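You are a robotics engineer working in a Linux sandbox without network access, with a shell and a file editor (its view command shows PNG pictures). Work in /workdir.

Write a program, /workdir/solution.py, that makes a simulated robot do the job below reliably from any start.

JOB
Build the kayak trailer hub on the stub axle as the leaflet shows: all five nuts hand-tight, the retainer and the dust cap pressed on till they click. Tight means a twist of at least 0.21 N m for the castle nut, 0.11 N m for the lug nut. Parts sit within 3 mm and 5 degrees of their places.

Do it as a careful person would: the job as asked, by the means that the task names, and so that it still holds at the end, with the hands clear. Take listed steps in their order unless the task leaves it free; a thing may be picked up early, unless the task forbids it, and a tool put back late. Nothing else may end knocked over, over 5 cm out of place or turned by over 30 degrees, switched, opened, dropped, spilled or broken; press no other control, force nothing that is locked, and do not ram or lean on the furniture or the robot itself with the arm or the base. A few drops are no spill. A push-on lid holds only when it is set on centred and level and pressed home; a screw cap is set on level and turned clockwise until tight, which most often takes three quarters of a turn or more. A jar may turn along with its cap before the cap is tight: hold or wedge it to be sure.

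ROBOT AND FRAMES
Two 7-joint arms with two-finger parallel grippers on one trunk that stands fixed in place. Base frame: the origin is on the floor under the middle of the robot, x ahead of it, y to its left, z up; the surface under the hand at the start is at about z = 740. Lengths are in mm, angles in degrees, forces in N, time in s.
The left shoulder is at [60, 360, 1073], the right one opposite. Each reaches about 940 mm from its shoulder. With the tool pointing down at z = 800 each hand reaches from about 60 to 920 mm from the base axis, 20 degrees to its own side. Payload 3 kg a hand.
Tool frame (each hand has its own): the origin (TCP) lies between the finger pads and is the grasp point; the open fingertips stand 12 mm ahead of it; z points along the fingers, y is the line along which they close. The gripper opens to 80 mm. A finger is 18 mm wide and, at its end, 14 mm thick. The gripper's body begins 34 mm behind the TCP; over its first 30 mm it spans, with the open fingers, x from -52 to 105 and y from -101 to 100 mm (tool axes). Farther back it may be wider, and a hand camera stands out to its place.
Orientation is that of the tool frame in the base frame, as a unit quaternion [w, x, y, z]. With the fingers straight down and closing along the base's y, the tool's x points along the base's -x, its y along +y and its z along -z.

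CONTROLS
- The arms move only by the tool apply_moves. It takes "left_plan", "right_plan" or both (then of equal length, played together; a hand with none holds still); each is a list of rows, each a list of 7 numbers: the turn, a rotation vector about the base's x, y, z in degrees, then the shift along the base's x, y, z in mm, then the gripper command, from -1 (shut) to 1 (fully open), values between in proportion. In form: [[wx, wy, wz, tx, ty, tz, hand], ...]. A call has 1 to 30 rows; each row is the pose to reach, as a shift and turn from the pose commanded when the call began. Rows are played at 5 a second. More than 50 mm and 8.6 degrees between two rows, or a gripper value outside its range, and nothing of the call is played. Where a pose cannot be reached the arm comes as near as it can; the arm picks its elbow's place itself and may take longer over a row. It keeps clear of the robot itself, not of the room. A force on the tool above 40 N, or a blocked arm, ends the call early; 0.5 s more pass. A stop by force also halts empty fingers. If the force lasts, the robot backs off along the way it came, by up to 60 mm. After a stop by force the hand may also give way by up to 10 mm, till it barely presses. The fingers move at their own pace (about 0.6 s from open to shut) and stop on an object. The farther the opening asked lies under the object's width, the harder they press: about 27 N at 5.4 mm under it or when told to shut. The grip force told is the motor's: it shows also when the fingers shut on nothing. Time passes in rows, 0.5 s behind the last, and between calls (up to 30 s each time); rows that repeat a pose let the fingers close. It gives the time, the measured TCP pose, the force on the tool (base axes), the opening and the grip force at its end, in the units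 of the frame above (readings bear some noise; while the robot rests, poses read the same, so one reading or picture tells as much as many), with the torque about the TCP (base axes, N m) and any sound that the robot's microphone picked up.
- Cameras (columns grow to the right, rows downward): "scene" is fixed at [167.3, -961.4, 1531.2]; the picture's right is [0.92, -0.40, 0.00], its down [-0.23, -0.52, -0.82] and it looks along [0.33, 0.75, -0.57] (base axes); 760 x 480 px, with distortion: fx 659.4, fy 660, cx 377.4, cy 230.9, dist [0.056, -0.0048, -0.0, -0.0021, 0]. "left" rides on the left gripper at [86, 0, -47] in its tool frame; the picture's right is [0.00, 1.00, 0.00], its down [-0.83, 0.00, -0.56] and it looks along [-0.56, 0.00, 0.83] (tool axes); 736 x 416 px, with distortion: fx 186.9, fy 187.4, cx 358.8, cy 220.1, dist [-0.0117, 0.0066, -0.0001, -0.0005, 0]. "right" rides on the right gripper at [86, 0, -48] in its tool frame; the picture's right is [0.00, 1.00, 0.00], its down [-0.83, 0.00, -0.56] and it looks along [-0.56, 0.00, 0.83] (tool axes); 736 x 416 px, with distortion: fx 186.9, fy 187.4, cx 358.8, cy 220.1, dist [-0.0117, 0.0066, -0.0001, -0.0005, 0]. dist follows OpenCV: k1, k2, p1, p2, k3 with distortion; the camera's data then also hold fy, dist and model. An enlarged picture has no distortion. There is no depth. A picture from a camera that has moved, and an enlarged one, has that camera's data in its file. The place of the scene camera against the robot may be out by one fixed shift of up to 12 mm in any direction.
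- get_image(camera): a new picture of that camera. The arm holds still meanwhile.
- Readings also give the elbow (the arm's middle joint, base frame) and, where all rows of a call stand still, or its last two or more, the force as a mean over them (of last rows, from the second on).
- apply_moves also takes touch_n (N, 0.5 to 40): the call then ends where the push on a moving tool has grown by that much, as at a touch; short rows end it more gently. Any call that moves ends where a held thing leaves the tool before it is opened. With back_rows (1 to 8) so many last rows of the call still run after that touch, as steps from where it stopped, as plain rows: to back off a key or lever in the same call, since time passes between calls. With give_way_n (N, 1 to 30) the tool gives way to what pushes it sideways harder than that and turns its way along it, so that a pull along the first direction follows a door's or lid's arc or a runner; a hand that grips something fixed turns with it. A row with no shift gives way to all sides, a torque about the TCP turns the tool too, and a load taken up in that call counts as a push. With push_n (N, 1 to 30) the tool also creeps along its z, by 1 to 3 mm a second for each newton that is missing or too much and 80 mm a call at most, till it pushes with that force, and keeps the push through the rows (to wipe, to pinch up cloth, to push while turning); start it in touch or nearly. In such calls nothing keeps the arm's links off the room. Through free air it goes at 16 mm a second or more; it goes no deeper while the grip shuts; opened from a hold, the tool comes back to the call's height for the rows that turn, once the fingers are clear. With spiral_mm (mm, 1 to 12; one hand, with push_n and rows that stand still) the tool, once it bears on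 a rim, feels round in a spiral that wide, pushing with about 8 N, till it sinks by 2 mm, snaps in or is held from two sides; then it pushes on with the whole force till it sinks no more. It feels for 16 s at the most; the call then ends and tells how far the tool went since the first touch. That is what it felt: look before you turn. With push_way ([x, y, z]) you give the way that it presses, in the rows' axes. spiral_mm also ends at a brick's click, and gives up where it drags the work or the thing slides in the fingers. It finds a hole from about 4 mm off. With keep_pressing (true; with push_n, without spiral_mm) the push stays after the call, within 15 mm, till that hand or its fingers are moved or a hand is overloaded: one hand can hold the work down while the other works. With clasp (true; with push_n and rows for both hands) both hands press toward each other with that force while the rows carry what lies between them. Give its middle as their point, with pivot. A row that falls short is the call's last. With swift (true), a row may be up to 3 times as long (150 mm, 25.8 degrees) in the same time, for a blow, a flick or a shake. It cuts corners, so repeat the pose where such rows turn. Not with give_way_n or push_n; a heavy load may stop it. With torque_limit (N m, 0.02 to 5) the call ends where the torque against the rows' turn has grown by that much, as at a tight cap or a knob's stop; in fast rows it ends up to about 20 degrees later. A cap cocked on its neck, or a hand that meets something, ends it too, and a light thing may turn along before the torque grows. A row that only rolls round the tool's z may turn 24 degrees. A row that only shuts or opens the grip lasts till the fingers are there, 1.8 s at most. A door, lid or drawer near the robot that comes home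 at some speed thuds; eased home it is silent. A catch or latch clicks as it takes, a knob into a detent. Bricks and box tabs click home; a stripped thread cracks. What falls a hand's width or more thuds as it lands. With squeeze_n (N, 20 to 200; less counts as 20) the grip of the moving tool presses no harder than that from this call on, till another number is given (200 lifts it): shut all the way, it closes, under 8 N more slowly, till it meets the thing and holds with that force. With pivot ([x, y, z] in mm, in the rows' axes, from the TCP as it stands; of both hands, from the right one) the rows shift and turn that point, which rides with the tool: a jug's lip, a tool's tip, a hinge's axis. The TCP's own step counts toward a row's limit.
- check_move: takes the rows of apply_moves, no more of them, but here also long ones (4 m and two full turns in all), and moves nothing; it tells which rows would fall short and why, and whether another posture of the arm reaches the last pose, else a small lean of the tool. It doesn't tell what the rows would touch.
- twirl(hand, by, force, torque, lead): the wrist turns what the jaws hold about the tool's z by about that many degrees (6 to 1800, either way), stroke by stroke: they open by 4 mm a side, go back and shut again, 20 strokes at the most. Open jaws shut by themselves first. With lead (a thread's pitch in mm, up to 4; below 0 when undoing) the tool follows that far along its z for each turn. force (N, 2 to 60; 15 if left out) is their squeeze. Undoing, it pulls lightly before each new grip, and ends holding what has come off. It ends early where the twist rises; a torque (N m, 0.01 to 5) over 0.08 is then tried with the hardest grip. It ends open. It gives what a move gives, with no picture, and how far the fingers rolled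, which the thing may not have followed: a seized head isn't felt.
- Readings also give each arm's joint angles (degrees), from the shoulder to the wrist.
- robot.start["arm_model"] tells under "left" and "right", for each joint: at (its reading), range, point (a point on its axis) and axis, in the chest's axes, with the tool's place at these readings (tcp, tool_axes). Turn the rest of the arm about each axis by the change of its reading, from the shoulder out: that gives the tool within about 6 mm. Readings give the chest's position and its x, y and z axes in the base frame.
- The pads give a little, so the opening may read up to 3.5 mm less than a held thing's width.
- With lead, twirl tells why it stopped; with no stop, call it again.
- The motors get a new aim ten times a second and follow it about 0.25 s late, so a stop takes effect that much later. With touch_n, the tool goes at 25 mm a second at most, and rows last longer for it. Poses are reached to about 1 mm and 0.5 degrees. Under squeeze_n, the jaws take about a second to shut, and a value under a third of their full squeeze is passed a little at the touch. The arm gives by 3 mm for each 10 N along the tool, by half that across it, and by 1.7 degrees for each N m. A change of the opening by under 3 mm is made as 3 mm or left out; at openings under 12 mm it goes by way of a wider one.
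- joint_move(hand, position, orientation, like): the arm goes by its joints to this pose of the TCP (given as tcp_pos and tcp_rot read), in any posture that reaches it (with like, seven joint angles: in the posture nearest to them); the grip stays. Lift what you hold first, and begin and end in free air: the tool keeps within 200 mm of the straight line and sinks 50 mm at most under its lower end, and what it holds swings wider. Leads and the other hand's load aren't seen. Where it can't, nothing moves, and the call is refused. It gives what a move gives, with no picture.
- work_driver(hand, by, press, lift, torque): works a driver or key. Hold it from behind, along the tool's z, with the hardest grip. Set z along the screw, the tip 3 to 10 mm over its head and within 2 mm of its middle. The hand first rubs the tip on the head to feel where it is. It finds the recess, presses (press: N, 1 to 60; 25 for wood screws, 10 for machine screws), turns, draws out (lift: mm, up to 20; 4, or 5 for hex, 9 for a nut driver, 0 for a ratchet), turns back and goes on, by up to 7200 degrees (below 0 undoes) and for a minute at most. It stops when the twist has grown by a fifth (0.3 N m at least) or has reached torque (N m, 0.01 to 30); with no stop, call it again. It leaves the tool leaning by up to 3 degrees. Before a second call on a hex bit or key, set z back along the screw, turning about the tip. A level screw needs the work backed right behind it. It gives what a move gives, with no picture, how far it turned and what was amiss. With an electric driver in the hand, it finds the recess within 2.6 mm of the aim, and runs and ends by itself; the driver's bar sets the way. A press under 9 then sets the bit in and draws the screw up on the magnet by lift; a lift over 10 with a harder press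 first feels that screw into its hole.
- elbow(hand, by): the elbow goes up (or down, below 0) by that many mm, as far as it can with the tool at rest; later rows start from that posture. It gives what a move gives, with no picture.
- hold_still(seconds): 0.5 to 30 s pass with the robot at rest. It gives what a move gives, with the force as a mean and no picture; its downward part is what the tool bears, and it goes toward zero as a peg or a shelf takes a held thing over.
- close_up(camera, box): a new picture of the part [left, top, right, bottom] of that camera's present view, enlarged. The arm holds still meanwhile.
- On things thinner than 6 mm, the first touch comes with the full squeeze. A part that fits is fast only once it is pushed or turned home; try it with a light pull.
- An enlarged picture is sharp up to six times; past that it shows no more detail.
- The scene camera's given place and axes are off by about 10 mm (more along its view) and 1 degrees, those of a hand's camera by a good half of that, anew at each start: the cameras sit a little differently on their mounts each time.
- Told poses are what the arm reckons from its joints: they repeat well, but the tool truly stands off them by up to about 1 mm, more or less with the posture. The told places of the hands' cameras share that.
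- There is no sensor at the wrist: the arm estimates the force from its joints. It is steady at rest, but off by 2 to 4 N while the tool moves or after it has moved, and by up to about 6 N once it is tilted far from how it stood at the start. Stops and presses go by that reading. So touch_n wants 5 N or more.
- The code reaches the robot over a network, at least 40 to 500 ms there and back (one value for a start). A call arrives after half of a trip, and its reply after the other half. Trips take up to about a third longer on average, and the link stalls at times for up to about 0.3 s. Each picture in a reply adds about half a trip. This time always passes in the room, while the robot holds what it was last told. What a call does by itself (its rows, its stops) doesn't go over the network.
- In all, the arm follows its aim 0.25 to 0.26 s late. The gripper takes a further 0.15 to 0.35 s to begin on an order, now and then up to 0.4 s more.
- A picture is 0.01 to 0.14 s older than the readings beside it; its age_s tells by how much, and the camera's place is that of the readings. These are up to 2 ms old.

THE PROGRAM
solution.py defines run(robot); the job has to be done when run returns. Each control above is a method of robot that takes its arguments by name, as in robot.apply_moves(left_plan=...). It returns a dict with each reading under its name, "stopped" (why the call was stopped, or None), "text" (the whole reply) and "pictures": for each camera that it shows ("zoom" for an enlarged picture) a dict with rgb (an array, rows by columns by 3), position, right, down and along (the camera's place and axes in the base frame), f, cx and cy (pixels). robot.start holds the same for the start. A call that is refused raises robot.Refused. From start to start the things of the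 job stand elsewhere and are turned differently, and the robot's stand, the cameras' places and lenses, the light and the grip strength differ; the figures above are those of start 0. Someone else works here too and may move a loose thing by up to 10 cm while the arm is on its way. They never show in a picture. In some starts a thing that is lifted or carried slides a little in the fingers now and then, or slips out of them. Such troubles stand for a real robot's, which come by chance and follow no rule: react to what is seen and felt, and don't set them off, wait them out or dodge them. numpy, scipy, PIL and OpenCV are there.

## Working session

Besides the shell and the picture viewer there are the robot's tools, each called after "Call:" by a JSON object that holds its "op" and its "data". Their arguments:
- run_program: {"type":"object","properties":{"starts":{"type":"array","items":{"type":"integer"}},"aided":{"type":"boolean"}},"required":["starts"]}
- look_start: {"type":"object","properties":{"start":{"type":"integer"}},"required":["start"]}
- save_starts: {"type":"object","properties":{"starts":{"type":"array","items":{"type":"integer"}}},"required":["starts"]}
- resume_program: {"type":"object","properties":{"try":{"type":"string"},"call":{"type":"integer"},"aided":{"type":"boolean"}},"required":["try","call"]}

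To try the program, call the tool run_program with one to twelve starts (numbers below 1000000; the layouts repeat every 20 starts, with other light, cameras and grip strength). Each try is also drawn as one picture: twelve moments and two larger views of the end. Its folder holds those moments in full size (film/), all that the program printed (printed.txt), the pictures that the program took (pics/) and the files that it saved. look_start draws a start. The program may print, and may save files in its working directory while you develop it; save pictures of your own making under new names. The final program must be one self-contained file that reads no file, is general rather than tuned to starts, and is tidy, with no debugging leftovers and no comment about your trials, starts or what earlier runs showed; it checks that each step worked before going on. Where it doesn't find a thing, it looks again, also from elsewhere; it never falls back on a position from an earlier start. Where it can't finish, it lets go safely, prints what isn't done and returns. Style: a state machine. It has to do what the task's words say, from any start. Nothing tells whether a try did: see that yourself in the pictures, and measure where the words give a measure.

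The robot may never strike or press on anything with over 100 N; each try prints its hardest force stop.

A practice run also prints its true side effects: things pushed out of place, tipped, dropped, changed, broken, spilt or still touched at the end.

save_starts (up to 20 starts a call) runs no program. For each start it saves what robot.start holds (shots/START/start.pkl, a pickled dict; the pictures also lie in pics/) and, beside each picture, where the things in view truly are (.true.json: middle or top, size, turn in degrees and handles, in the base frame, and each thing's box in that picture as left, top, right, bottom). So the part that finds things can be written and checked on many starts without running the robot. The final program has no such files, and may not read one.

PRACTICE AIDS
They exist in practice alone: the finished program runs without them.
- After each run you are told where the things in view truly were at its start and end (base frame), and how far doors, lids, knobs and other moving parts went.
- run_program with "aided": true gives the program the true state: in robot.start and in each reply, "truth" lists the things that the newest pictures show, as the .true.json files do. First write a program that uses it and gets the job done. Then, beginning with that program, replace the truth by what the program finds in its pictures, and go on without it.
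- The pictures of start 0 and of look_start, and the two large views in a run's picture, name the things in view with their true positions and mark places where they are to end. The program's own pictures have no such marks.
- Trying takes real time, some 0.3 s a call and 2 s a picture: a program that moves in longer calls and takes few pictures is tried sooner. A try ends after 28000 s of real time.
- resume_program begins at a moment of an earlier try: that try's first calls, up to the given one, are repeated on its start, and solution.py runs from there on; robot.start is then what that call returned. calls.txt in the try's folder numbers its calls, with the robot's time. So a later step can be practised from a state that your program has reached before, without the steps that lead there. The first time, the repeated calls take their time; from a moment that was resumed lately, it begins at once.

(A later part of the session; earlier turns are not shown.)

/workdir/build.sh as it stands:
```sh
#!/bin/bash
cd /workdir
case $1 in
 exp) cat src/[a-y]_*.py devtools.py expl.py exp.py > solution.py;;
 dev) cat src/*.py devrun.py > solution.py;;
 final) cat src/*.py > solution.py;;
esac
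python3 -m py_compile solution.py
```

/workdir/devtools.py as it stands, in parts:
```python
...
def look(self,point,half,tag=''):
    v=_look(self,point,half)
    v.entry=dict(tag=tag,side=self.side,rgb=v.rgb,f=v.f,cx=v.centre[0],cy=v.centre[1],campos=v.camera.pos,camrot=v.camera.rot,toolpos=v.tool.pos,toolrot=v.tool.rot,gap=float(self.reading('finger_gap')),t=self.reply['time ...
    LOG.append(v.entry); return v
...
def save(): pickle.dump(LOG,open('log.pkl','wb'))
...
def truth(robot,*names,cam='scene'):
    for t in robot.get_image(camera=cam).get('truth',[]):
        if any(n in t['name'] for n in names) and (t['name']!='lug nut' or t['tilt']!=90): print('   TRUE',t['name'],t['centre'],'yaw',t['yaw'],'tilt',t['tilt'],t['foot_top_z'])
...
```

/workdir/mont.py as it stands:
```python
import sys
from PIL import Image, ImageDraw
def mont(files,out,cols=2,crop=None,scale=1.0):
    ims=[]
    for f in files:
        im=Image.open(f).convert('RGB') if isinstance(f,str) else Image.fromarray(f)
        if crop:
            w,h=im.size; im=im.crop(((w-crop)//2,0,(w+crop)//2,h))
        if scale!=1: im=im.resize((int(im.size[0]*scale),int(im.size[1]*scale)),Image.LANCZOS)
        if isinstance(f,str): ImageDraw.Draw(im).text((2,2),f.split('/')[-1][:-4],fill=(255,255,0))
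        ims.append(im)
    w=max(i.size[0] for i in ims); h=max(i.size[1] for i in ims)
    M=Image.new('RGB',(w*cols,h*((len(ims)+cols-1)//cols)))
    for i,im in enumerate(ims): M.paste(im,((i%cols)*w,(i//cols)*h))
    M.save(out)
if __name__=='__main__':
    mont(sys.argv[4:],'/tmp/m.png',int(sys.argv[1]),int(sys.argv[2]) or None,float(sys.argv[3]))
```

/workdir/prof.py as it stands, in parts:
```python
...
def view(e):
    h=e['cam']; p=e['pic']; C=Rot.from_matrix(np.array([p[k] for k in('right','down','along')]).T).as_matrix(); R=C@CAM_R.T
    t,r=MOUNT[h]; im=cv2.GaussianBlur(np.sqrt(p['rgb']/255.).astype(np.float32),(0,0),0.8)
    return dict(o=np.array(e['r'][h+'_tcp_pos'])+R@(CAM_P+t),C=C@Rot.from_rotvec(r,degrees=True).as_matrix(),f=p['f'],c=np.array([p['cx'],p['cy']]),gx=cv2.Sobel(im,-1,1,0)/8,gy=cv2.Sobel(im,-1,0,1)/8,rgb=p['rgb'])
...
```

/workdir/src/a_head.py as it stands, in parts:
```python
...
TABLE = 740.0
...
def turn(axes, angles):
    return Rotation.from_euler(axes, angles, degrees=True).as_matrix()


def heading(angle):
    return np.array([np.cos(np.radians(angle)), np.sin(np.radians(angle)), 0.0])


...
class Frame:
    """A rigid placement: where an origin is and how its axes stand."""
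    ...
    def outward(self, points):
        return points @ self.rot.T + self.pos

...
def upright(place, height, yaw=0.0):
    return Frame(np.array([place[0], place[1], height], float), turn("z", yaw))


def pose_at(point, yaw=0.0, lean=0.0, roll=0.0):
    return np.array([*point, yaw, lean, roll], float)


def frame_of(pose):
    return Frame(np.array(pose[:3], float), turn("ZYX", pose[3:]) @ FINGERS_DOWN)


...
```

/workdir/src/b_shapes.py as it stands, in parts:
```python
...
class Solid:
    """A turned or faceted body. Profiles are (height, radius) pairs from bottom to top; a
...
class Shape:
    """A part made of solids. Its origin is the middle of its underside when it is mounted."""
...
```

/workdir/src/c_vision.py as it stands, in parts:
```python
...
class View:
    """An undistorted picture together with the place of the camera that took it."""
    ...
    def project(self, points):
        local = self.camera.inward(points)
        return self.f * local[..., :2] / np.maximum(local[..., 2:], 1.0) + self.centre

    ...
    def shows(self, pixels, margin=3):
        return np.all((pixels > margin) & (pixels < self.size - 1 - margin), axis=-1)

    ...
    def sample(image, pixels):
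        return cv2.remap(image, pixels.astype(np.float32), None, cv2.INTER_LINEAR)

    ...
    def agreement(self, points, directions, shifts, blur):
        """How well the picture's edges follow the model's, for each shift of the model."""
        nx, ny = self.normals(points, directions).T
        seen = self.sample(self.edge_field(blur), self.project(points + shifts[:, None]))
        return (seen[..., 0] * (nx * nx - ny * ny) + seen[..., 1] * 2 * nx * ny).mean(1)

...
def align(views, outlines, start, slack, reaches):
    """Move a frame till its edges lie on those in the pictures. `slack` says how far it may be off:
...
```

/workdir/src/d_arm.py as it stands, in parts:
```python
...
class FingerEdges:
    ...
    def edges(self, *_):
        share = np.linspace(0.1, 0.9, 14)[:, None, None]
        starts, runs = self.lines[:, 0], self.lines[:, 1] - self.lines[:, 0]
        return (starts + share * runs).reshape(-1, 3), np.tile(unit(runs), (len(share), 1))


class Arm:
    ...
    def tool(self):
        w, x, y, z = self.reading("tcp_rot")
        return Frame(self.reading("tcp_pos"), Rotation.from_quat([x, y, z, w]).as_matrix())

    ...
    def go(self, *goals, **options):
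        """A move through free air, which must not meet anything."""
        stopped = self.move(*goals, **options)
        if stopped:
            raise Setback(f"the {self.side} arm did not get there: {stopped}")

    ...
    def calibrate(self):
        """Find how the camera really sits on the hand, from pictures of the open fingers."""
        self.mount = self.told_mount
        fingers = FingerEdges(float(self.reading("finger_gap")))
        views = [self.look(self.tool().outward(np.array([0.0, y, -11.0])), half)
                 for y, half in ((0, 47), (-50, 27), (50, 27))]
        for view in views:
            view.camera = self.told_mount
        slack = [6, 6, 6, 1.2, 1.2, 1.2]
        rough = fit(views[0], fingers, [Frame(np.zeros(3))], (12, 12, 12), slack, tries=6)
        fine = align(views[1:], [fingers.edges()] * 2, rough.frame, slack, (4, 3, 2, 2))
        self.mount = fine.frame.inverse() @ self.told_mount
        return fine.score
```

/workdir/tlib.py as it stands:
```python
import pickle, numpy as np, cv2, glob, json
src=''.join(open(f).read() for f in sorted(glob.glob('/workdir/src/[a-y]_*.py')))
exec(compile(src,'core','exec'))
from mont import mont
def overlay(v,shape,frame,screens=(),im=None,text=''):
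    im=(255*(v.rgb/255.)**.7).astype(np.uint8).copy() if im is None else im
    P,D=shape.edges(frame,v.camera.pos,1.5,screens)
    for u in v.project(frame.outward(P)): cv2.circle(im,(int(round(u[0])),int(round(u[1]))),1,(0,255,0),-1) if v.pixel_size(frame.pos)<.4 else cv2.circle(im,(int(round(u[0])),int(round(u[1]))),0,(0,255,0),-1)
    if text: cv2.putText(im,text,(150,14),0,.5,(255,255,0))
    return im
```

```bash
cd /workdir; cat > exp.py <<'EOF'
def run(robot):
    try: body(robot)
    finally: save()
def body(robot):
    arms=[Arm(robot,'left'),Arm(robot,'right')]
    for a in arms: a.go(pose_at([430,a.sign*520,1080]))
    T={}
    for a in arms:
        for x,y,lean in ((430,390,20),(620,390,10),(620,110,10),(430,110,20)):
            t=frame_of(pose_at([0,0,0],0,lean))@a.told_mount
            a.go(pose_at(np.array([x,a.sign*y,1040])-t.pos,0,lean),rest=3,speed=240)
            if y==390:
                s=a.calibrate(); print(a.side,(a.mount.pos-a.told_mount.pos).round(1),Rotation.from_matrix(a.told_mount.rot.T@a.mount.rot).as_rotvec(degrees=True).round(2),'%.2f'%s,end=' | ')
            a.look((a.tool()@a.mount).outward(np.array([0,-112,300.])),222,'survey')
            for t in robot.get_image(camera=a.side)['truth']: T[t['name']+str(t['centre'])]=t
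        a.go(pose_at([430,a.sign*520,1080]))
    pickle.dump(list(T.values()),open('truth.pkl','wb'))
EOF
./build.sh exp
```

```text
(no output)
```

Call:
{"op": "run_program", "data": {"starts": [1,2,3,4,8,18], "aided": true}}

```text
start 1: the program ran to its end; ended at 53 s after 44 calls; force stops 0; side effects: none; picture: runs/022_start1/film.png
truly, at the start (base frame, mm): grease seal middle [517.0, 176.0, 744.0], turned 32.0 degrees; taper bearing middle [430.0, 101.0, 748.0], turned -106.0 degrees; taper bearing middle [469.0, -12.0, 747.0], turned -93.0 degrees; alloy wheel hub middle [655.0, 140.0, 786.0], turned 77.0 degrees; spindle washer middle [709.0, -76.0, 760.0], turned -104.0 degrees; castle nut middle [546.0, -261.0, 749.0], turned 75.0 degrees; blue nut retainer middle [630.0, -360.0, 746.0], turned -144.0 degrees; lug nut middle [474.0, 341.0, 749.0], turned 123.0 degrees; lug nut middle [704.0, 263.0, 749.0], turned -83.0 degrees; lug nut middle [455.0, -191.0, 749.0], turned 62.0 degrees; lug nut middle [513.0, -162.0, 749.0], turned 24.0 degrees; dust cap middle [732.0, -247.0, 756.0], turned 42.0 degrees
truly, at the end (base frame, mm): grease seal middle [517.0, 176.0, 744.0], turned 32.0 degrees; taper bearing middle [430.0, 101.0, 748.0], turned -106.0 degrees; taper bearing middle [469.0, -12.0, 747.0], turned -93.0 degrees; alloy wheel hub middle [655.0, 140.0, 786.0], turned 77.0 degrees; spindle washer middle [709.0, -76.0, 760.0], turned -104.0 degrees; castle nut middle [546.0, -261.0, 749.0], turned 75.0 degrees; blue nut retainer middle [630.0, -360.0, 746.0], turned -144.0 degrees; lug nut middle [474.0, 341.0, 749.0], turned 123.0 degrees; lug nut middle [704.0, 263.0, 749.0], turned -83.0 degrees;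 lug nut middle [455.0, -191.0, 749.0], turned 62.0 degrees; lug nut middle [513.0, -162.0, 749.0], turned 24.0 degrees; dust cap middle [732.0, -247.0, 756.0], turned 42.0 degrees
left [-9.4  1.4  7.9] [-0.25 -0.83  0.1 ] 0.32 | left [-9.5  1.6  7.7] [-0.04 -0.92  0.15] 0.28 | right [-4.1  1.   3.7] [-0.03  0.16 -0.28] 0.36 | right [-4.1  1.1  3.7] [-0.07  0.13 -0.27] 0.35 |

start 2: the program ran to its end; ended at 55 s after 44 calls; force stops 0; side effects: none; picture: runs/022_start2/film.png
truly, at the start (base frame, mm): grease seal middle [781.0, 153.0, 744.0], turned -68.0 degrees; taper bearing middle [458.0, 339.0, 748.0], turned 160.0 degrees; taper bearing middle [479.0, 2.0, 747.0], turned -56.0 degrees; alloy wheel hub middle [602.0, 434.0, 786.0], turned -31.0 degrees; spindle washer middle [783.0, 53.0, 760.0], turned -108.0 degrees; castle nut middle [586.0, -86.0, 749.0], turned -102.0 degrees; blue nut retainer middle [537.0, 143.0, 746.0], turned 85.0 degrees; lug nut middle [709.0, 221.0, 749.0], turned -152.0 degrees; lug nut middle [502.0, 195.0, 749.0], turned 164.0 degrees; lug nut middle [488.0, -237.0, 749.0], turned -2.0 degrees; lug nut middle [729.0, -109.0, 749.0], turned -167.0 degrees; dust cap middle [602.0, -222.0, 756.0], turned 76.0 degrees
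truly, at the end (base frame, mm): grease seal middle [781.0, 153.0, 744.0], turned -68.0 degrees; taper bearing middle [458.0, 339.0, 748.0], turned 160.0 degrees; taper bearing middle [479.0, 2.0, 747.0], turned -56.0 degrees; alloy wheel hub middle [602.0, 434.0, 786.0], turned -31.0 degrees; spindle washer middle [783.0, 53.0, 760.0], turned -108.0 degrees; castle nut middle [586.0, -86.0, 749.0], turned -102.0 degrees; blue nut retainer middle [537.0, 143.0, 746.0], turned 85.0 degrees; lug nut middle [709.0, 221.0, 749.0], turned -152.0 degrees; lug nut middle [502.0, 195.0, 749.0], turned 164.0 degrees; lug nut middle [488.0, -237.0, 749.0], turned -2.0 degrees; lug nut middle [729.0, -109.0, 749.0], turned -167.0 degrees; dust cap middle [602.0, -222.0, 756.0], turned 76.0 degrees
left [ 7.6  7.2 -8.4] [-0.64 -0.46 -0.15] 0.46 | left [ 7.7  7.4 -8.3] [-0.66 -0.51 -0.12] 0.44 | right [-7.6  2.8 10.3] [0.12 0.25 0.5 ] 0.31 | right [-7.6  2.9 10.3] [0.1  0.2  0.53] 0.30 |

start 3: the program ran to its end; ended at 39 s after 44 calls; force stops 0; side effects: none; picture: runs/022_start3/film.png
truly, at the start (base frame, mm): grease seal middle [400.0, 268.0, 744.0], turned -98.0 degrees; taper bearing middle [620.0, 51.0, 748.0], turned -179.0 degrees; taper bearing middle [458.0, -236.0, 747.0], turned -75.0 degrees; alloy wheel hub middle [495.0, 137.0, 786.0], turned 92.0 degrees; spindle washer middle [643.0, -210.0, 760.0], turned -94.0 degrees; castle nut middle [393.0, 3.0, 749.0], turned 45.0 degrees; blue nut retainer middle [421.0, -369.0, 746.0], turned 72.0 degrees; lug nut middle [461.0, 369.0, 749.0], turned 99.0 degrees; lug nut middle [337.0, 76.0, 749.0], turned -157.0 degrees; lug nut middle [540.0, -172.0, 749.0], turned 172.0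 degrees; lug nut middle [534.0, -276.0, 749.0], turned 57.0 degrees; dust cap middle [370.0, -119.0, 756.0], turned 2.0 degrees; leaflet middle [825.0, 51.0, 873.0], turned -97.0 degrees; washer stand middle [643.0, -210.0, 752.0], turned -94.0 degrees
truly, at the end (base frame, mm): grease seal middle [400.0, 268.0, 744.0], turned -98.0 degrees; taper bearing middle [620.0, 51.0, 748.0], turned -179.0 degrees; taper bearing middle [458.0, -236.0, 747.0], turned -75.0 degrees; alloy wheel hub middle [495.0, 137.0, 786.0], turned 92.0 degrees; spindle washer middle [643.0, -210.0, 760.0], turned -94.0 degrees; castle nut middle [393.0, 3.0, 749.0], turned 45.0 degrees; blue nut retainer middle [421.0, -369.0, 746.0], turned 72.0 degrees; lug nut middle [461.0, 369.0, 749.0], turned 99.0 degrees; lug nut middle [337.0, 76.0, 749.0], turned -157.0 degrees; lug nut middle [540.0, -172.0, 749.0], turned 172.0 degrees; lug nut middle [534.0, -276.0, 749.0], turned 57.0 degrees; dust cap middle [370.0, -119.0, 756.0], turned 2.0 degrees
left [  5.    1.5 -11.2] [-0.36 -0.06 -0.06] 0.37 | left [  4.8   1.2 -11.6] [-0.09  0.07 -0.16] 0.32 | right [-2.8 -0.2 -0.3] [-0.04  0.05  0.14] 0.42 | right [-2.8 -0.  -0.3] [-0.04 -0.02  0.17] 0.41 |

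start 4: the program ran to its end; ended at 40 s after 44 calls; force stops 0; side effects: none; picture: runs/022_start4/film.png
truly, at the start (base frame, mm): grease seal middle [492.0, -15.0, 744.0], turned -160.0 degrees; taper bearing middle [360.0, 328.0, 748.0], turned 41.0 degrees; taper bearing middle [385.0, -40.0, 747.0], turned -65.0 degrees; alloy wheel hub middle [493.0, 259.0, 786.0], turned -93.0 degrees; spindle washer middle [642.0, -62.0, 760.0], turned -101.0 degrees; castle nut middle [348.0, 152.0, 749.0], turned 94.0 degrees; blue nut retainer middle [385.0, 52.0, 746.0], turned 7.0 degrees; lug nut middle [563.0, 402.0, 749.0], turned -109.0 degrees; lug nut middle [329.0, 226.0, 749.0], turned 23.0 degrees; lug nut middle [514.0, -161.0, 749.0], turned 150.0 degrees; lug nut middle [354.0, -174.0, 749.0], turned 159.0 degrees; dust cap middle [661.0, 171.0, 756.0], turned 17.0 degrees; washer stand middle [642.0, -62.0, 752.0], turned -101.0 degrees
truly, at the end (base frame, mm): grease seal middle [492.0, -15.0, 744.0], turned -160.0 degrees; taper bearing middle [360.0, 328.0, 748.0], turned 41.0 degrees; taper bearing middle [385.0, -40.0, 747.0], turned -65.0 degrees; alloy wheel hub middle [493.0, 259.0, 786.0], turned -93.0 degrees; spindle washer middle [642.0, -62.0, 760.0], turned -101.0 degrees; castle nut middle [348.0, 152.0, 749.0], turned 94.0 degrees; blue nut retainer middle [385.0, 52.0, 746.0], turned 7.0 degrees; lug nut middle [563.0, 402.0, 749.0], turned -109.0 degrees; lug nut middle [329.0, 226.0, 749.0], turned 23.0 degrees; lug nut middle [514.0, -161.0, 749.0], turned 150.0 degrees; lug nut middle [354.0, -174.0, 749.0], turned 159.0 degrees; dust cap middle [661.0, 171.0, 756.0], turned 17.0 degrees
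left [-0.8  2.4 -1.9] [ 0.4  -0.61  0.53] 0.43 | left [-0.7  2.  -1.9] [ 0.38 -0.49  0.43] 0.41 | right [-1.3  4.1 -1.7] [ 0.14  0.09 -0.06] 0.40 | right [-1.3  4.7 -1.5] [ 0.01 -0.1   0.08] 0.38 |

start 8: the program crashed; ended at 6 s after 5 calls; force stops 1, the hardest at 40 N; side effects: none; picture: runs/022_start8/film.png
truly, at the start (base frame, mm): grease seal middle [602.0, 144.0, 744.0], turned -166.0 degrees; taper bearing middle [379.0, 58.0, 748.0], turned -69.0 degrees; taper bearing middle [473.0, -345.0, 747.0], turned -73.0 degrees; alloy wheel hub middle [587.0, -4.0, 786.0], turned 108.0 degrees; spindle washer middle [601.0, -376.0, 760.0], turned -128.0 degrees; castle nut middle [600.0, -259.0, 749.0], turned -166.0 degrees; blue nut retainer middle [607.0, -153.0, 746.0], turned 165.0 degrees; lug nut middle [393.0, -224.0, 749.0], turned -79.0 degrees; lug nut middle [418.0, 205.0, 749.0], turned -68.0 degrees; lug nut middle [515.0, -118.0, 749.0], turned 156.0 degrees; lug nut middle [392.0, -368.0, 749.0], turned -135.0 degrees; dust cap middle [345.0, -116.0, 756.0], turned -129.0 degrees; washer stand middle [601.0, -376.0, 752.0], turned -128.0 degrees; leaflet middle [833.0, -285.0, 873.0], turned -95.0 degrees
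truly, at the end (base frame, mm): grease seal middle [602.0, 144.0, 744.0], turned -166.0 degrees; taper bearing middle [379.0, 58.0, 748.0], turned -69.0 degrees; taper bearing middle [473.0, -345.0, 747.0], turned -73.0 degrees; alloy wheel hub middle [587.0, -4.0, 786.0], turned 108.0 degrees; spindle washer middle [601.0, -376.0, 760.0], turned -128.0 degrees; castle nut middle [600.0, -259.0, 749.0], turned -166.0 degrees; blue nut retainer middle [607.0, -153.0, 746.0], turned 165.0 degrees; lug nut middle [393.0, -224.0, 749.0], turned -79.0 degrees; lug nut middle [418.0, 205.0, 749.0], turned -68.0 degrees; lug nut middle [515.0, -118.0, 749.0], turned 156.0 degrees; lug nut middle [392.0, -368.0, 749.0], turned -135.0 degrees; dust cap middle [345.0, -116.0, 756.0], turned -129.0 degrees; washer stand middle [601.0, -376.0, 752.0], turned -128.0 degrees; leaflet middle [833.0, -285.0, 873.0], turned -95.0 degrees
Traceback (most recent call last):
  File "solution.py", line 580, in run
    try: body(robot)
         ~~~~^^^^^^^
  File "solution.py", line 584, in body
    for a in arms: a.go(pose_at([430,a.sign*520,1080]))
                   ~~~~^^^^^^^^^^^^^^^^^^^^^^^^^^^^^^^^
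  File "solution.py", line 451, in go
    raise Setback(f"the {self.side} arm did not get there: {stopped}")
<run_path>.Setback: the left arm did not get there: stopped in row 9 (left hand): the force on the tool passed its limit at 40 N (the readings are from after the stop); the commanded pose is now the measured one

start 18: the program ran to its end; ended at 37 s after 44 calls; force stops 0; side effects: none; picture: runs/022_start18/film.png
truly, at the start (base frame, mm): grease seal middle [409.0, -67.0, 744.0], turned -1.0 degrees; taper bearing middle [530.0, 297.0, 748.0], turned -49.0 degrees; taper bearing middle [443.0, -190.0, 747.0], turned -115.0 degrees; alloy wheel hub middle [657.0, -85.0, 786.0], turned 76.0 degrees; spindle washer middle [678.0, -241.0, 760.0], turned -95.0 degrees; castle nut middle [740.0, -353.0, 749.0], turned 29.0 degrees; blue nut retainer middle [524.0, -465.0, 746.0], turned 102.0 degrees; lug nut middle [430.0, 227.0, 749.0], turned -58.0 degrees; lug nut middle [587.0, 122.0, 749.0], turned -79.0 degrees; lug nut middle [514.0, -334.0, 749.0], turned -137.0 degrees; lug nut middle [447.0, 14.0, 749.0], turned -141.0 degrees; dust cap middle [436.0, -325.0, 756.0], turned -98.0 degrees
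truly, at the end (base frame, mm): grease seal middle [409.0, -67.0, 744.0], turned -1.0 degrees; taper bearing middle [530.0, 297.0, 748.0], turned -49.0 degrees; taper bearing middle [443.0, -190.0, 747.0], turned -115.0 degrees; alloy wheel hub middle [657.0, -85.0, 786.0], turned 76.0 degrees; spindle washer middle [678.0, -241.0, 760.0], turned -95.0 degrees; castle nut middle [740.0, -353.0, 749.0], turned 29.0 degrees; blue nut retainer middle [524.0, -465.0, 746.0], turned 102.0 degrees; lug nut middle [430.0, 227.0, 749.0], turned -58.0 degrees; lug nut middle [587.0, 122.0, 749.0], turned -79.0 degrees; lug nut middle [514.0, -334.0, 749.0], turned -137.0 degrees; lug nut middle [447.0, 14.0, 749.0], turned -141.0 degrees; dust cap middle [436.0, -325.0, 756.0], turned -98.0 degrees
left [-5.5  0.6  5.1] [0.09 0.01 0.37] 0.36 | left [-5.5  0.5  5. ] [0.14 0.06 0.34] 0.37 | right [ 1.6 -1.3 -5.1] [0.13 0.3  0.26] 0.43 | right [ 1.6 -1.3 -5.2] [0.17 0.3  0.25] 0.43 |
```

```bash
cd /workdir; ls runs | tail -6; for d in $(ls runs | tail -6); do cat runs/$d/printed.txt; echo; done
```

```text
022_start1
022_start18
022_start2
022_start3
022_start4
022_start8
left [-9.4  1.4  7.9] [-0.25 -0.83  0.1 ] 0.32 | left [-9.5  1.6  7.7] [-0.04 -0.92  0.15] 0.28 | right [-4.1  1.   3.7] [-0.03  0.16 -0.28] 0.36 | right [-4.1  1.1  3.7] [-0.07  0.13 -0.27] 0.35 | 
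left [-5.5  0.6  5.1] [0.09 0.01 0.37] 0.36 | left [-5.5  0.5  5. ] [0.14 0.06 0.34] 0.37 | right [ 1.6 -1.3 -5.1] [0.13 0.3  0.26] 0.43 | right [ 1.6 -1.3 -5.2] [0.17 0.3  0.25] 0.43 | 
left [ 7.6  7.2 -8.4] [-0.64 -0.46 -0.15] 0.46 | left [ 7.7  7.4 -8.3] [-0.66 -0.51 -0.12] 0.44 | right [-7.6  2.8 10.3] [0.12 0.25 0.5 ] 0.31 | right [-7.6  2.9 10.3] [0.1  0.2  0.53] 0.30 | 
left [  5.    1.5 -11.2] [-0.36 -0.06 -0.06] 0.37 | left [  4.8   1.2 -11.6] [-0.09  0.07 -0.16] 0.32 | right [-2.8 -0.2 -0.3] [-0.04  0.05  0.14] 0.42 | right [-2.8 -0.  -0.3] [-0.04 -0.02  0.17] 0.41 | 
left [-0.8  2.4 -1.9] [ 0.4  -0.61  0.53] 0.43 | left [-0.7  2.  -1.9] [ 0.38 -0.49  0.43] 0.41 | right [-1.3  4.1 -1.7] [ 0.14  0.09 -0.06] 0.40 | right [-1.3  4.7 -1.5] [ 0.01 -0.1   0.08] 0.38 | 
Traceback (most recent call last):
  File "solution.py", line 580, in run
    try: body(robot)
         ~~~~^^^^^^^
  File "solution.py", line 584, in body
    for a in arms: a.go(pose_at([430,a.sign*520,1080]))
                   ~~~~^^^^^^^^^^^^^^^^^^^^^^^^^^^^^^^^
  File "solution.py", line 451, in go
    raise Setback(f"the {self.side} arm did not get there: {stopped}")
<run_path>.Setback: the left arm did not get there: stopped in row 9 (left hand): the force on the tool passed its limit at 40 N (the readings are from after the stop); the commanded pose is now the measured one
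```

View /workdir/runs/022_start8/film.png

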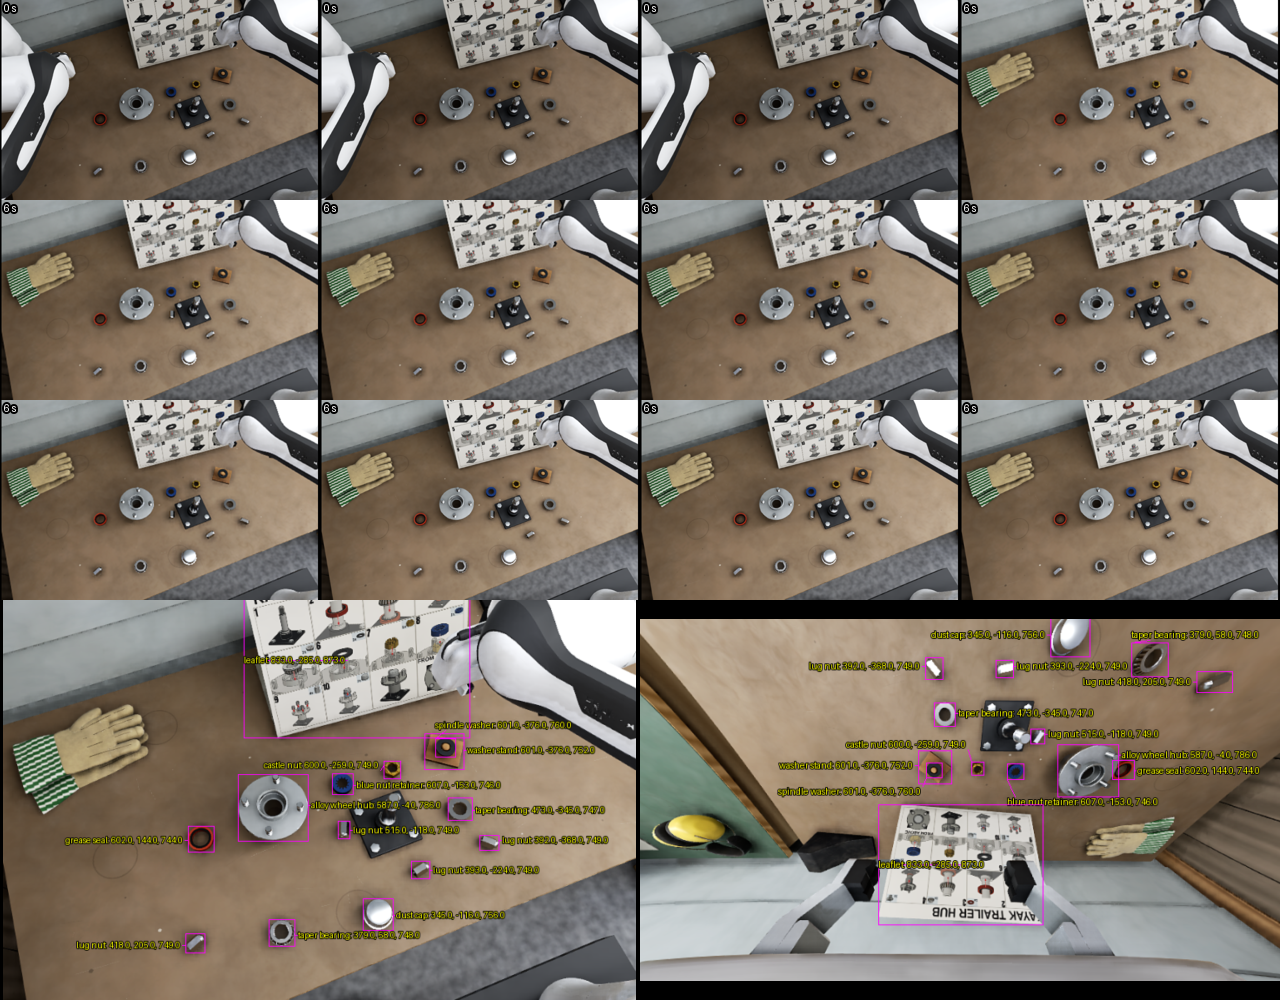

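```bash
cd /workdir
sed -i 's/430,a.sign\*520,1080/400,a.sign*380,1080/g' exp.py; sed -i 's/(12, 12, 12), slack, tries=6/(15, 15, 15), slack, tries=6/' src/d_arm.py; ./build.sh exp
cat >> tlib.py <<'EOF'
def views(d,tag):
    out=[]
    for e in pickle.load(open(d+'/log.pkl','rb')):
        if e['tag'] in tag.split(','):
            v=View(e,Frame(e['campos'],e['camrot'])); v.tool=Frame(e['toolpos'],e['toolrot']); v.entry=e; out.append(v)
    return out
def rd(n): return glob.glob(f'/workdir/runs/{n}*')[0]
EOF
python3 - <<'EOF'
from tlib import *
V=views(rd('022_start3'),'survey')
mont([v.rgb[::-1,::-1] for v in V[:4]],'/tmp/m.png',2,None,0.9)
EOF
```

```text
(no output)
```

View /tmp/m.png

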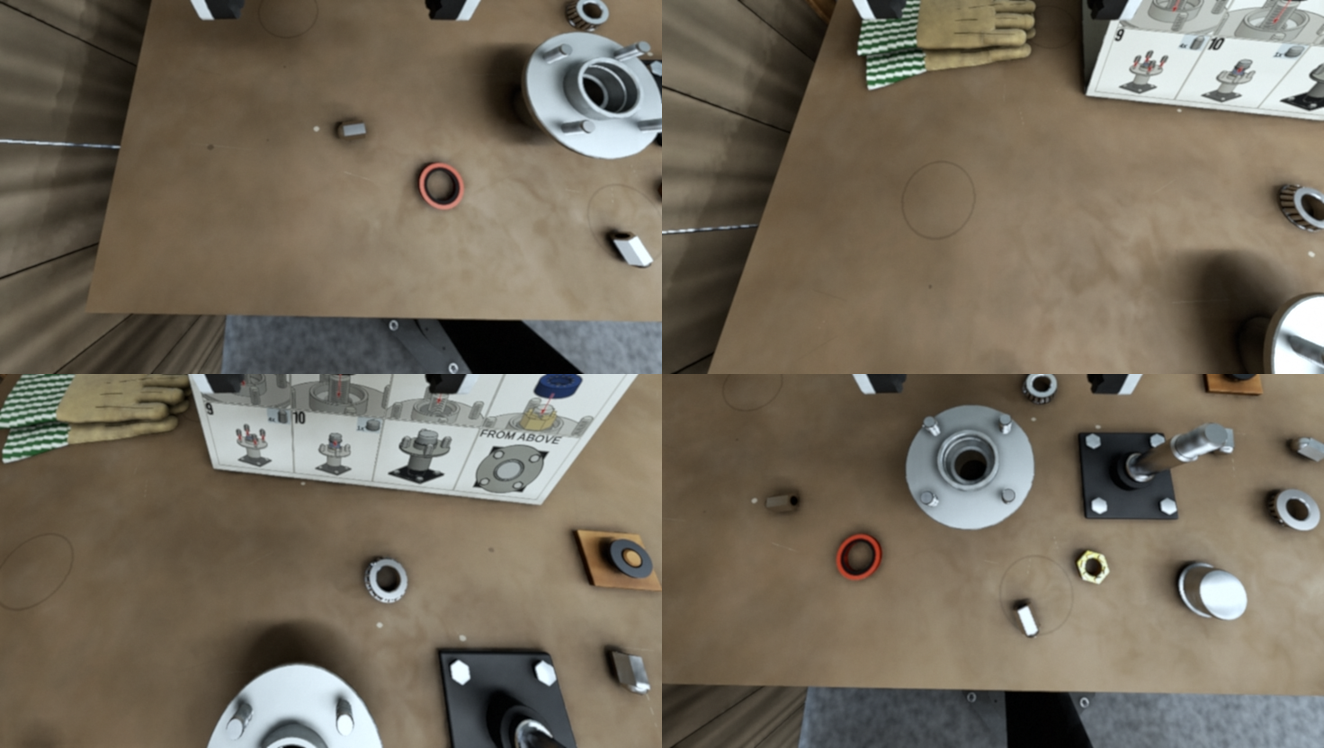

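```bash
cd /workdir; cat > /tmp/t1.py <<'EOF'
import sys; sys.path.insert(0,'/workdir')
from tlib import *
from scipy import ndimage
CELL=2.0
XS,YS=np.arange(200,960,CELL),np.arange(-680,680,CELL)
GROUND=np.stack(np.meshgrid(XS,YS,[TABLE+4],indexing='ij'),-1)[:,:,0]
def disc(r): n=int(2*round(r/CELL)+1); return cv2.getStructuringElement(cv2.MORPH_ELLIPSE,(n,n))
def plan(view):
    px=view.project(GROUND)
    tip=view.project(view.tool.outward(np.array([[9.,0,16]])))[0,1]
    seen=view.shows(px)&(px[...,1]<tip)
    rgb=view.sample(cv2.GaussianBlur(view.rgb,(0,0),1),px)
    log=np.log(cv2.medianBlur(rgb,3)+12.0).astype(np.float32)
    light=log.mean(2); hue=np.dstack([log[...,0]-log[...,2],log[...,1]-(log[...,0]+log[...,2])/2])
    warm=seen&(hue[...,0]>np.percentile(hue[seen][:,0],60)-0.12)
    th=np.median(hue[warm],0); tl=np.median(light[warm])
    off=np.hypot((hue[...,0]-th[0])/th[0],(hue[...,1]-th[1])/.3)
    bare=seen&(off<.45)
    w=cv2.GaussianBlur(bare.astype(np.float32),(0,0),10)
    back=(cv2.GaussianBlur(light*bare,(0,0),10)+.01*tl)/(w+.01)
    mask=seen&((off>.5)|(abs(light-back)>.33))
    return rgb,seen,mask,light-tl,hue,th
if __name__=='__main__':
    ims=[]
    for n in sys.argv[1:]:
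        for v in views(rd('022_start'+n),'survey'):
            rgb,seen,mask,light,hue,th=plan(v)
            im=rgb.copy(); im[mask]=im[mask]//2+[120,0,120]; im[~seen]=0
            r,c=np.where(seen); c0=int(np.clip(c.mean()-190,0,300)); im=im[:,c0:c0+380]
            ims.append(im[::-1,::-1]); print(th.round(2),end='')
    mont(ims,'/tmp/m.png',4,None,1)
EOF
python3 /tmp/t1.py 2 4
```

```text
[0.44 0.04][0.48 0.04][0.47 0.04][0.44 0.04][0.45 0.04][0.46 0.04][0.46 0.04][0.45 0.04][0.41 0.03][0.42 0.03][0.41 0.03][0.38 0.03][0.35 0.03][0.37 0.03][0.38 0.03][0.35 0.02]
```

View /tmp/m.png

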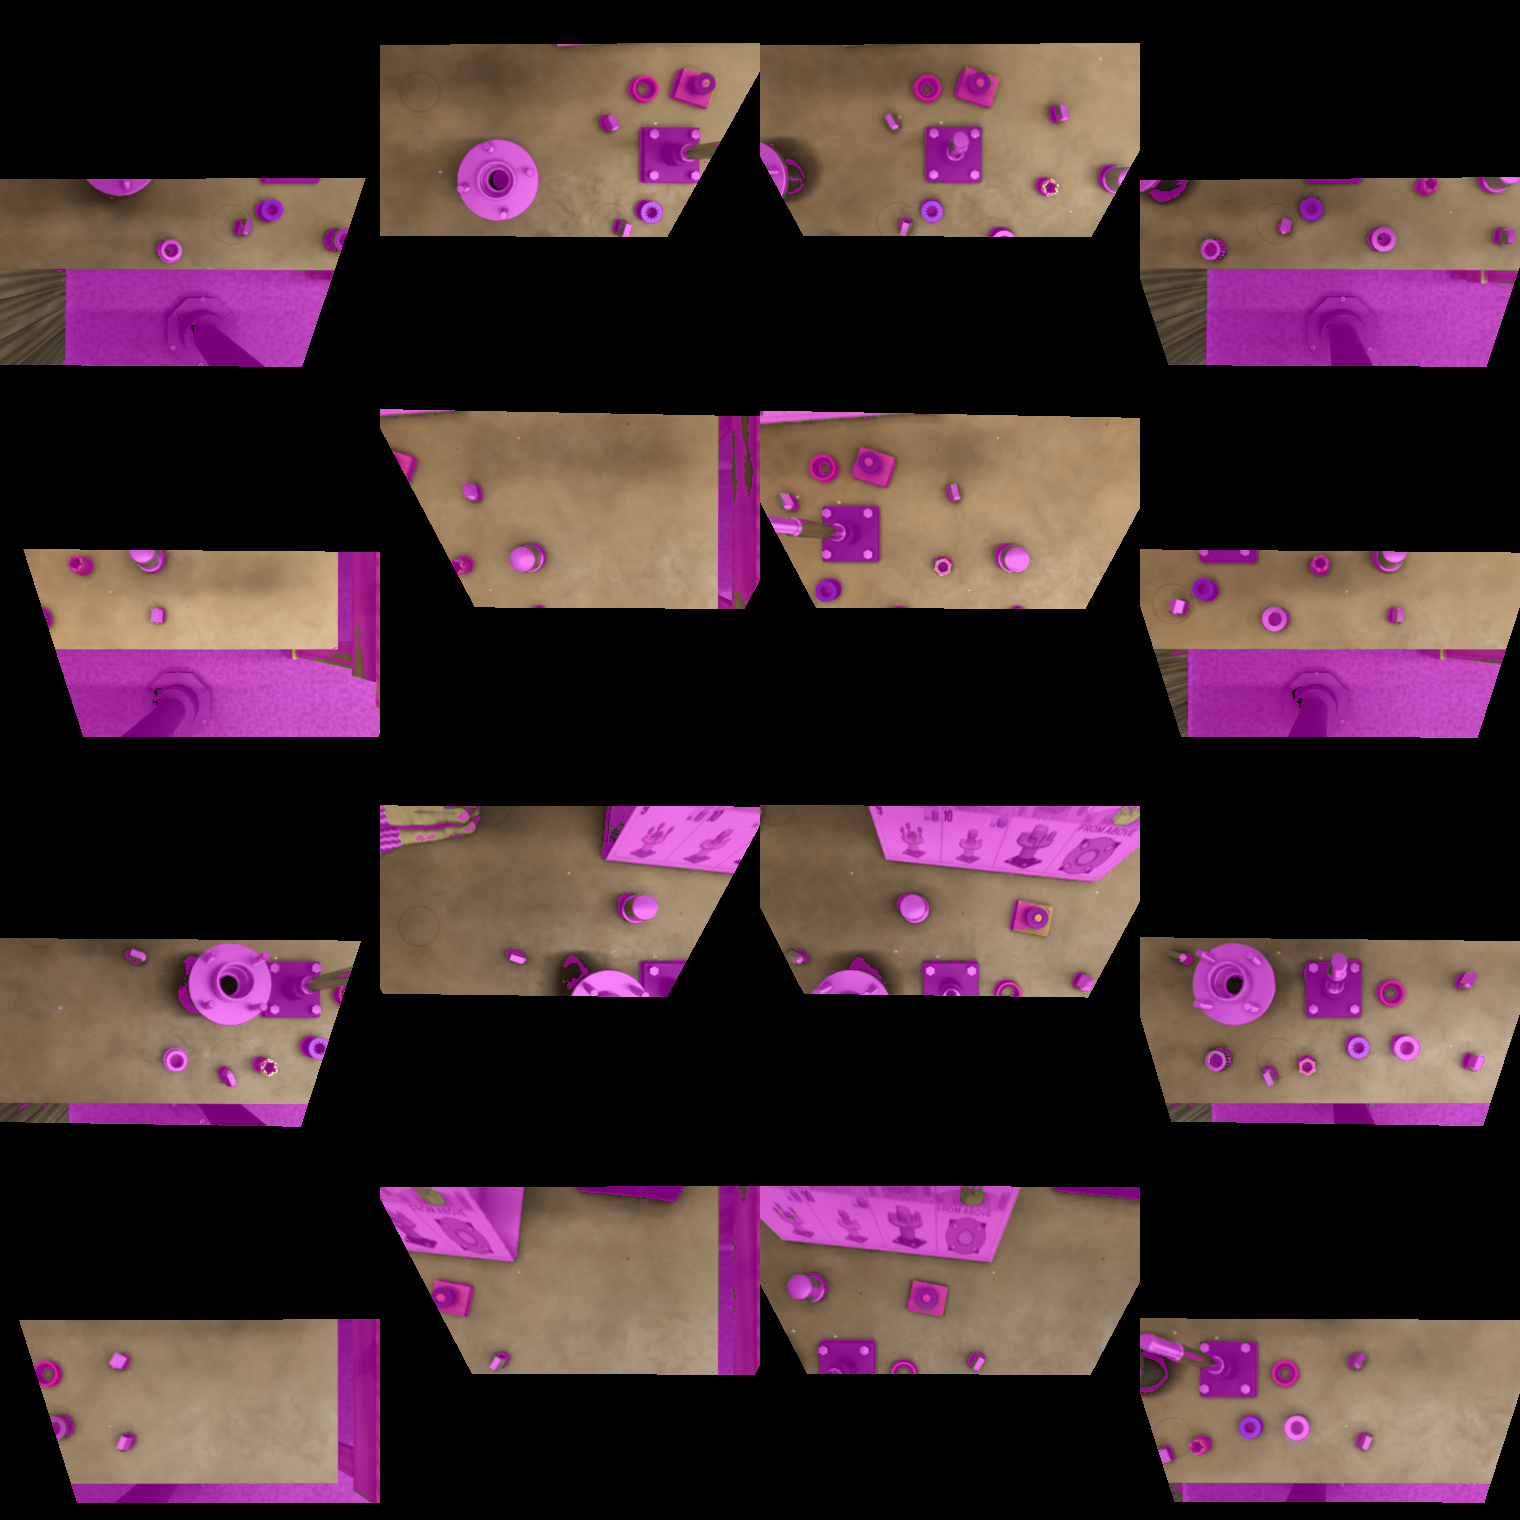

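```bash
cd /workdir; cat > /tmp/t2.py <<'EOF'
import sys; sys.path.insert(0,'/workdir')
from tlib import *
from scipy.optimize import minimize
def tune(make,x0,obs,slack=[3,3,.01,.01,.01,10]):
    x=np.array(x0,float)
    frames=[f for v,f in obs]
    for it in range(7):
        sh=make(x); reach=(6,5,4,3,2.5,2,2)[it]
        ms=[align([v],[sh.edges(f,v.camera.pos,1.0)],f,slack,(reach,reach)) for (v,_),f in zip(obs,frames)]
        frames=[m.frame for m in ms]
        def cost(y):
            s=make(y); c=0
            for (v,_),f in zip(obs,frames):
                P,D=s.edges(f,v.camera.pos,1.0)
                c-=v.agreement(f.outward(P),D@f.rot.T,np.zeros((1,3)),2 if it<3 else 1 if it<5 else 0)[0]
            return c
        for k in range(len(x)):
            ds=np.linspace(-1,1,11)*(1.5 if it<2 else .6 if it<4 else .25); cs=[cost(x+d*np.eye(len(x))[k])+1e-3*abs(d) for d in ds]; x[k]+=ds[np.argmin(cs)]
    print(x.round(2),[round(m.score,2) for m in ms],[f.pos.round(1) for f in frames])
    return make(x),frames
if __name__=='__main__':
    V=views(rd('017'),'cap0,close')
    mk=lambda x: Shape([Solid([(0,x[0]),(x[1],x[2]),(x[1]+.01,x[3]),(x[4],x[3]),(x[5],x[6]),(x[7],x[6]),(x[8],x[9]),(33,8)],soft=(33,x[7],x[1]))])
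    sh,F=tune(mk,[23.5,6,24,27,7.3,8.5,24.5,27,31,23.2],[(v,upright([460.6,13.6],740)) for v in V])
    mont([overlay(v,sh,f)[::-1,::-1][:,130:-130] for v,f in zip(V,F)],'/tmp/m.png',3,None,1)
EOF
python3 /tmp/t2.py
```

```text
[23.77  7.38 27.16 27.18  7.41  7.98 24.62 26.1  30.47 22.53] [0.89, 0.81, 0.96] [array([461. ,  13.4, 740. ]), array([461.3,  13.6, 740. ]), array([460.7,  13.5, 740. ])]
```

View /tmp/m.png

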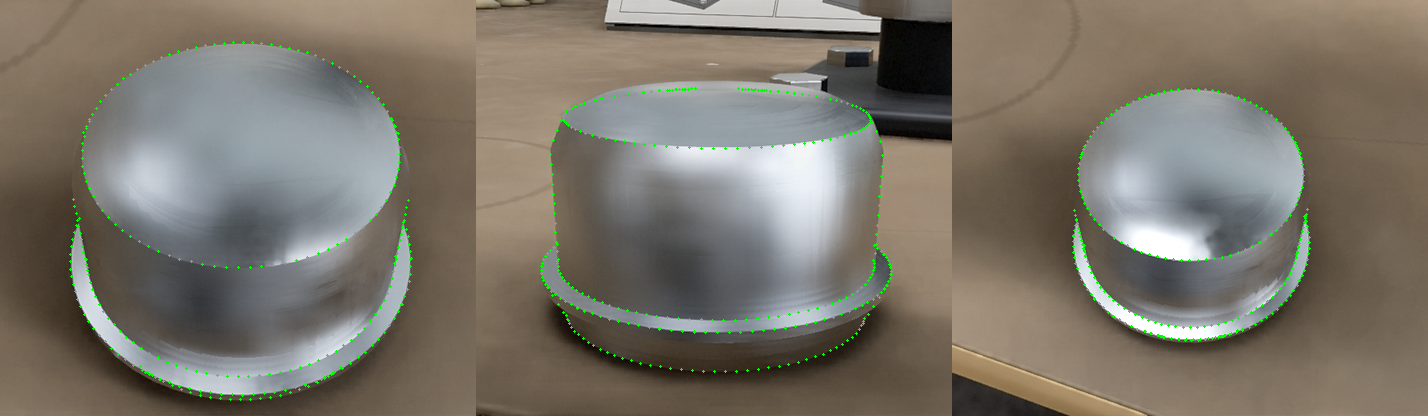

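```bash
cd /workdir; python3 - <<'EOF'
s=open('/workdir/src/b_shapes.py').read()
import re
s=re.sub(r"CAP = Shape.*\n","""CAP = Shape([Solid([(0, 23.8), (6, 24.2), (6.01, 27.15), (7.4, 27.15), (8, 24.6), (26.1, 24.6), (30.5, 22.5),
                    (32.4, 14), (33, 4)], soft=(6, 6.01, 26.1, 32.4, 33))])
""",s)
open('/workdir/src/b_shapes.py','w').write(s)
EOF
cat > /tmp/t3.py <<'EOF'
import sys; sys.path.insert(0,'/tmp'); sys.path.insert(0,'/workdir')
from t2 import *
def lying(xy,yaw): return Frame(np.array([*xy,749.5])-15*heading(yaw),turn('ZY',[yaw,90]))
a=views(rd('018'),'lug'); b=views(rd('019'),'close,inhand')
obs=[(a[0],lying([645,-245],-20.7)),(b[0],upright([623.6,-330.6],740,-83)),(b[1],upright([623.6,-330.6],780.2,-83))]
mk=lambda x: Shape([Solid([(0,x[0]),(x[1],x[0])],[(0,x[2])],sides=6,phase=30),Solid([(x[1],x[3]),(26,x[4]),(28,x[5]),(29.4,x[6]),(30,.5)],soft=(26,28,29.4,30))])
sh,F=tune(mk,[10.97,24,6.3,8.7,8.2,6.5,3.5],obs,[3,3,.3,.01,.01,10])
ims=[overlay(v,sh,f)[::-1,::-1][:,130:-130] for (v,_),f in zip(obs,F)]
V=views(rd('006'),'close,inhand')[:2]
mk=lambda x: Shape([Solid([(0,x[0]),(x[1],x[0]),(8,x[2])],[(0,x[3]),(x[4],x[3]),(8,x[5])],soft=(x[1],))])
obs=[(V[0],upright([546,26],740)),(V[1],upright([546,26],780))]
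sh,F=tune(mk,[24.5,7.5,24,16.4,7,20.5],obs,[3,3,.3,.01,.01,10])
ims+=[overlay(v,sh,f)[::-1,::-1][:,130:-130] for (v,_),f in zip(obs,F)]
V=views(rd('016'),'close,inhand')
mk=lambda x: Shape([Solid([(0,x[0]),(x[1],x[0])],[(x[1],x[2])])])
obs=[(V[0],upright([568.4,-327.3],740)),(V[1],upright([568.2,-327.6],780.2))]
sh,F=tune(mk,[20.5,12,10.5],obs,[3,3,.3,.01,.01,10])
ims+=[overlay(v,sh,f)[::-1,::-1][:,130:-130] for (v,_),f in zip(obs,F)][1:]
mont(ims,'/tmp/m.png',3,None,1)
EOF
python3 /tmp/t3.py
```

```text
[10.92 23.8   5.75  9.22  8.97  8.78  2.31] [0.56, 0.76, 0.54] [array([ 631.6, -238.4,  750.8]), array([ 622.9, -330.9,  740.9]), array([ 622.8, -330.6,  780.9])]
[24.27  7.51 24.23 15.98  7.97 20.38] [0.92, 0.93] [array([545.8,  25.1, 740.9]), array([545.7,  24.8, 780.4])]
[20.16 11.93 10.27] [0.92, 0.86] [array([ 567.2, -327.2,  741.8]), array([ 567.1, -327.7,  780.9])]
```

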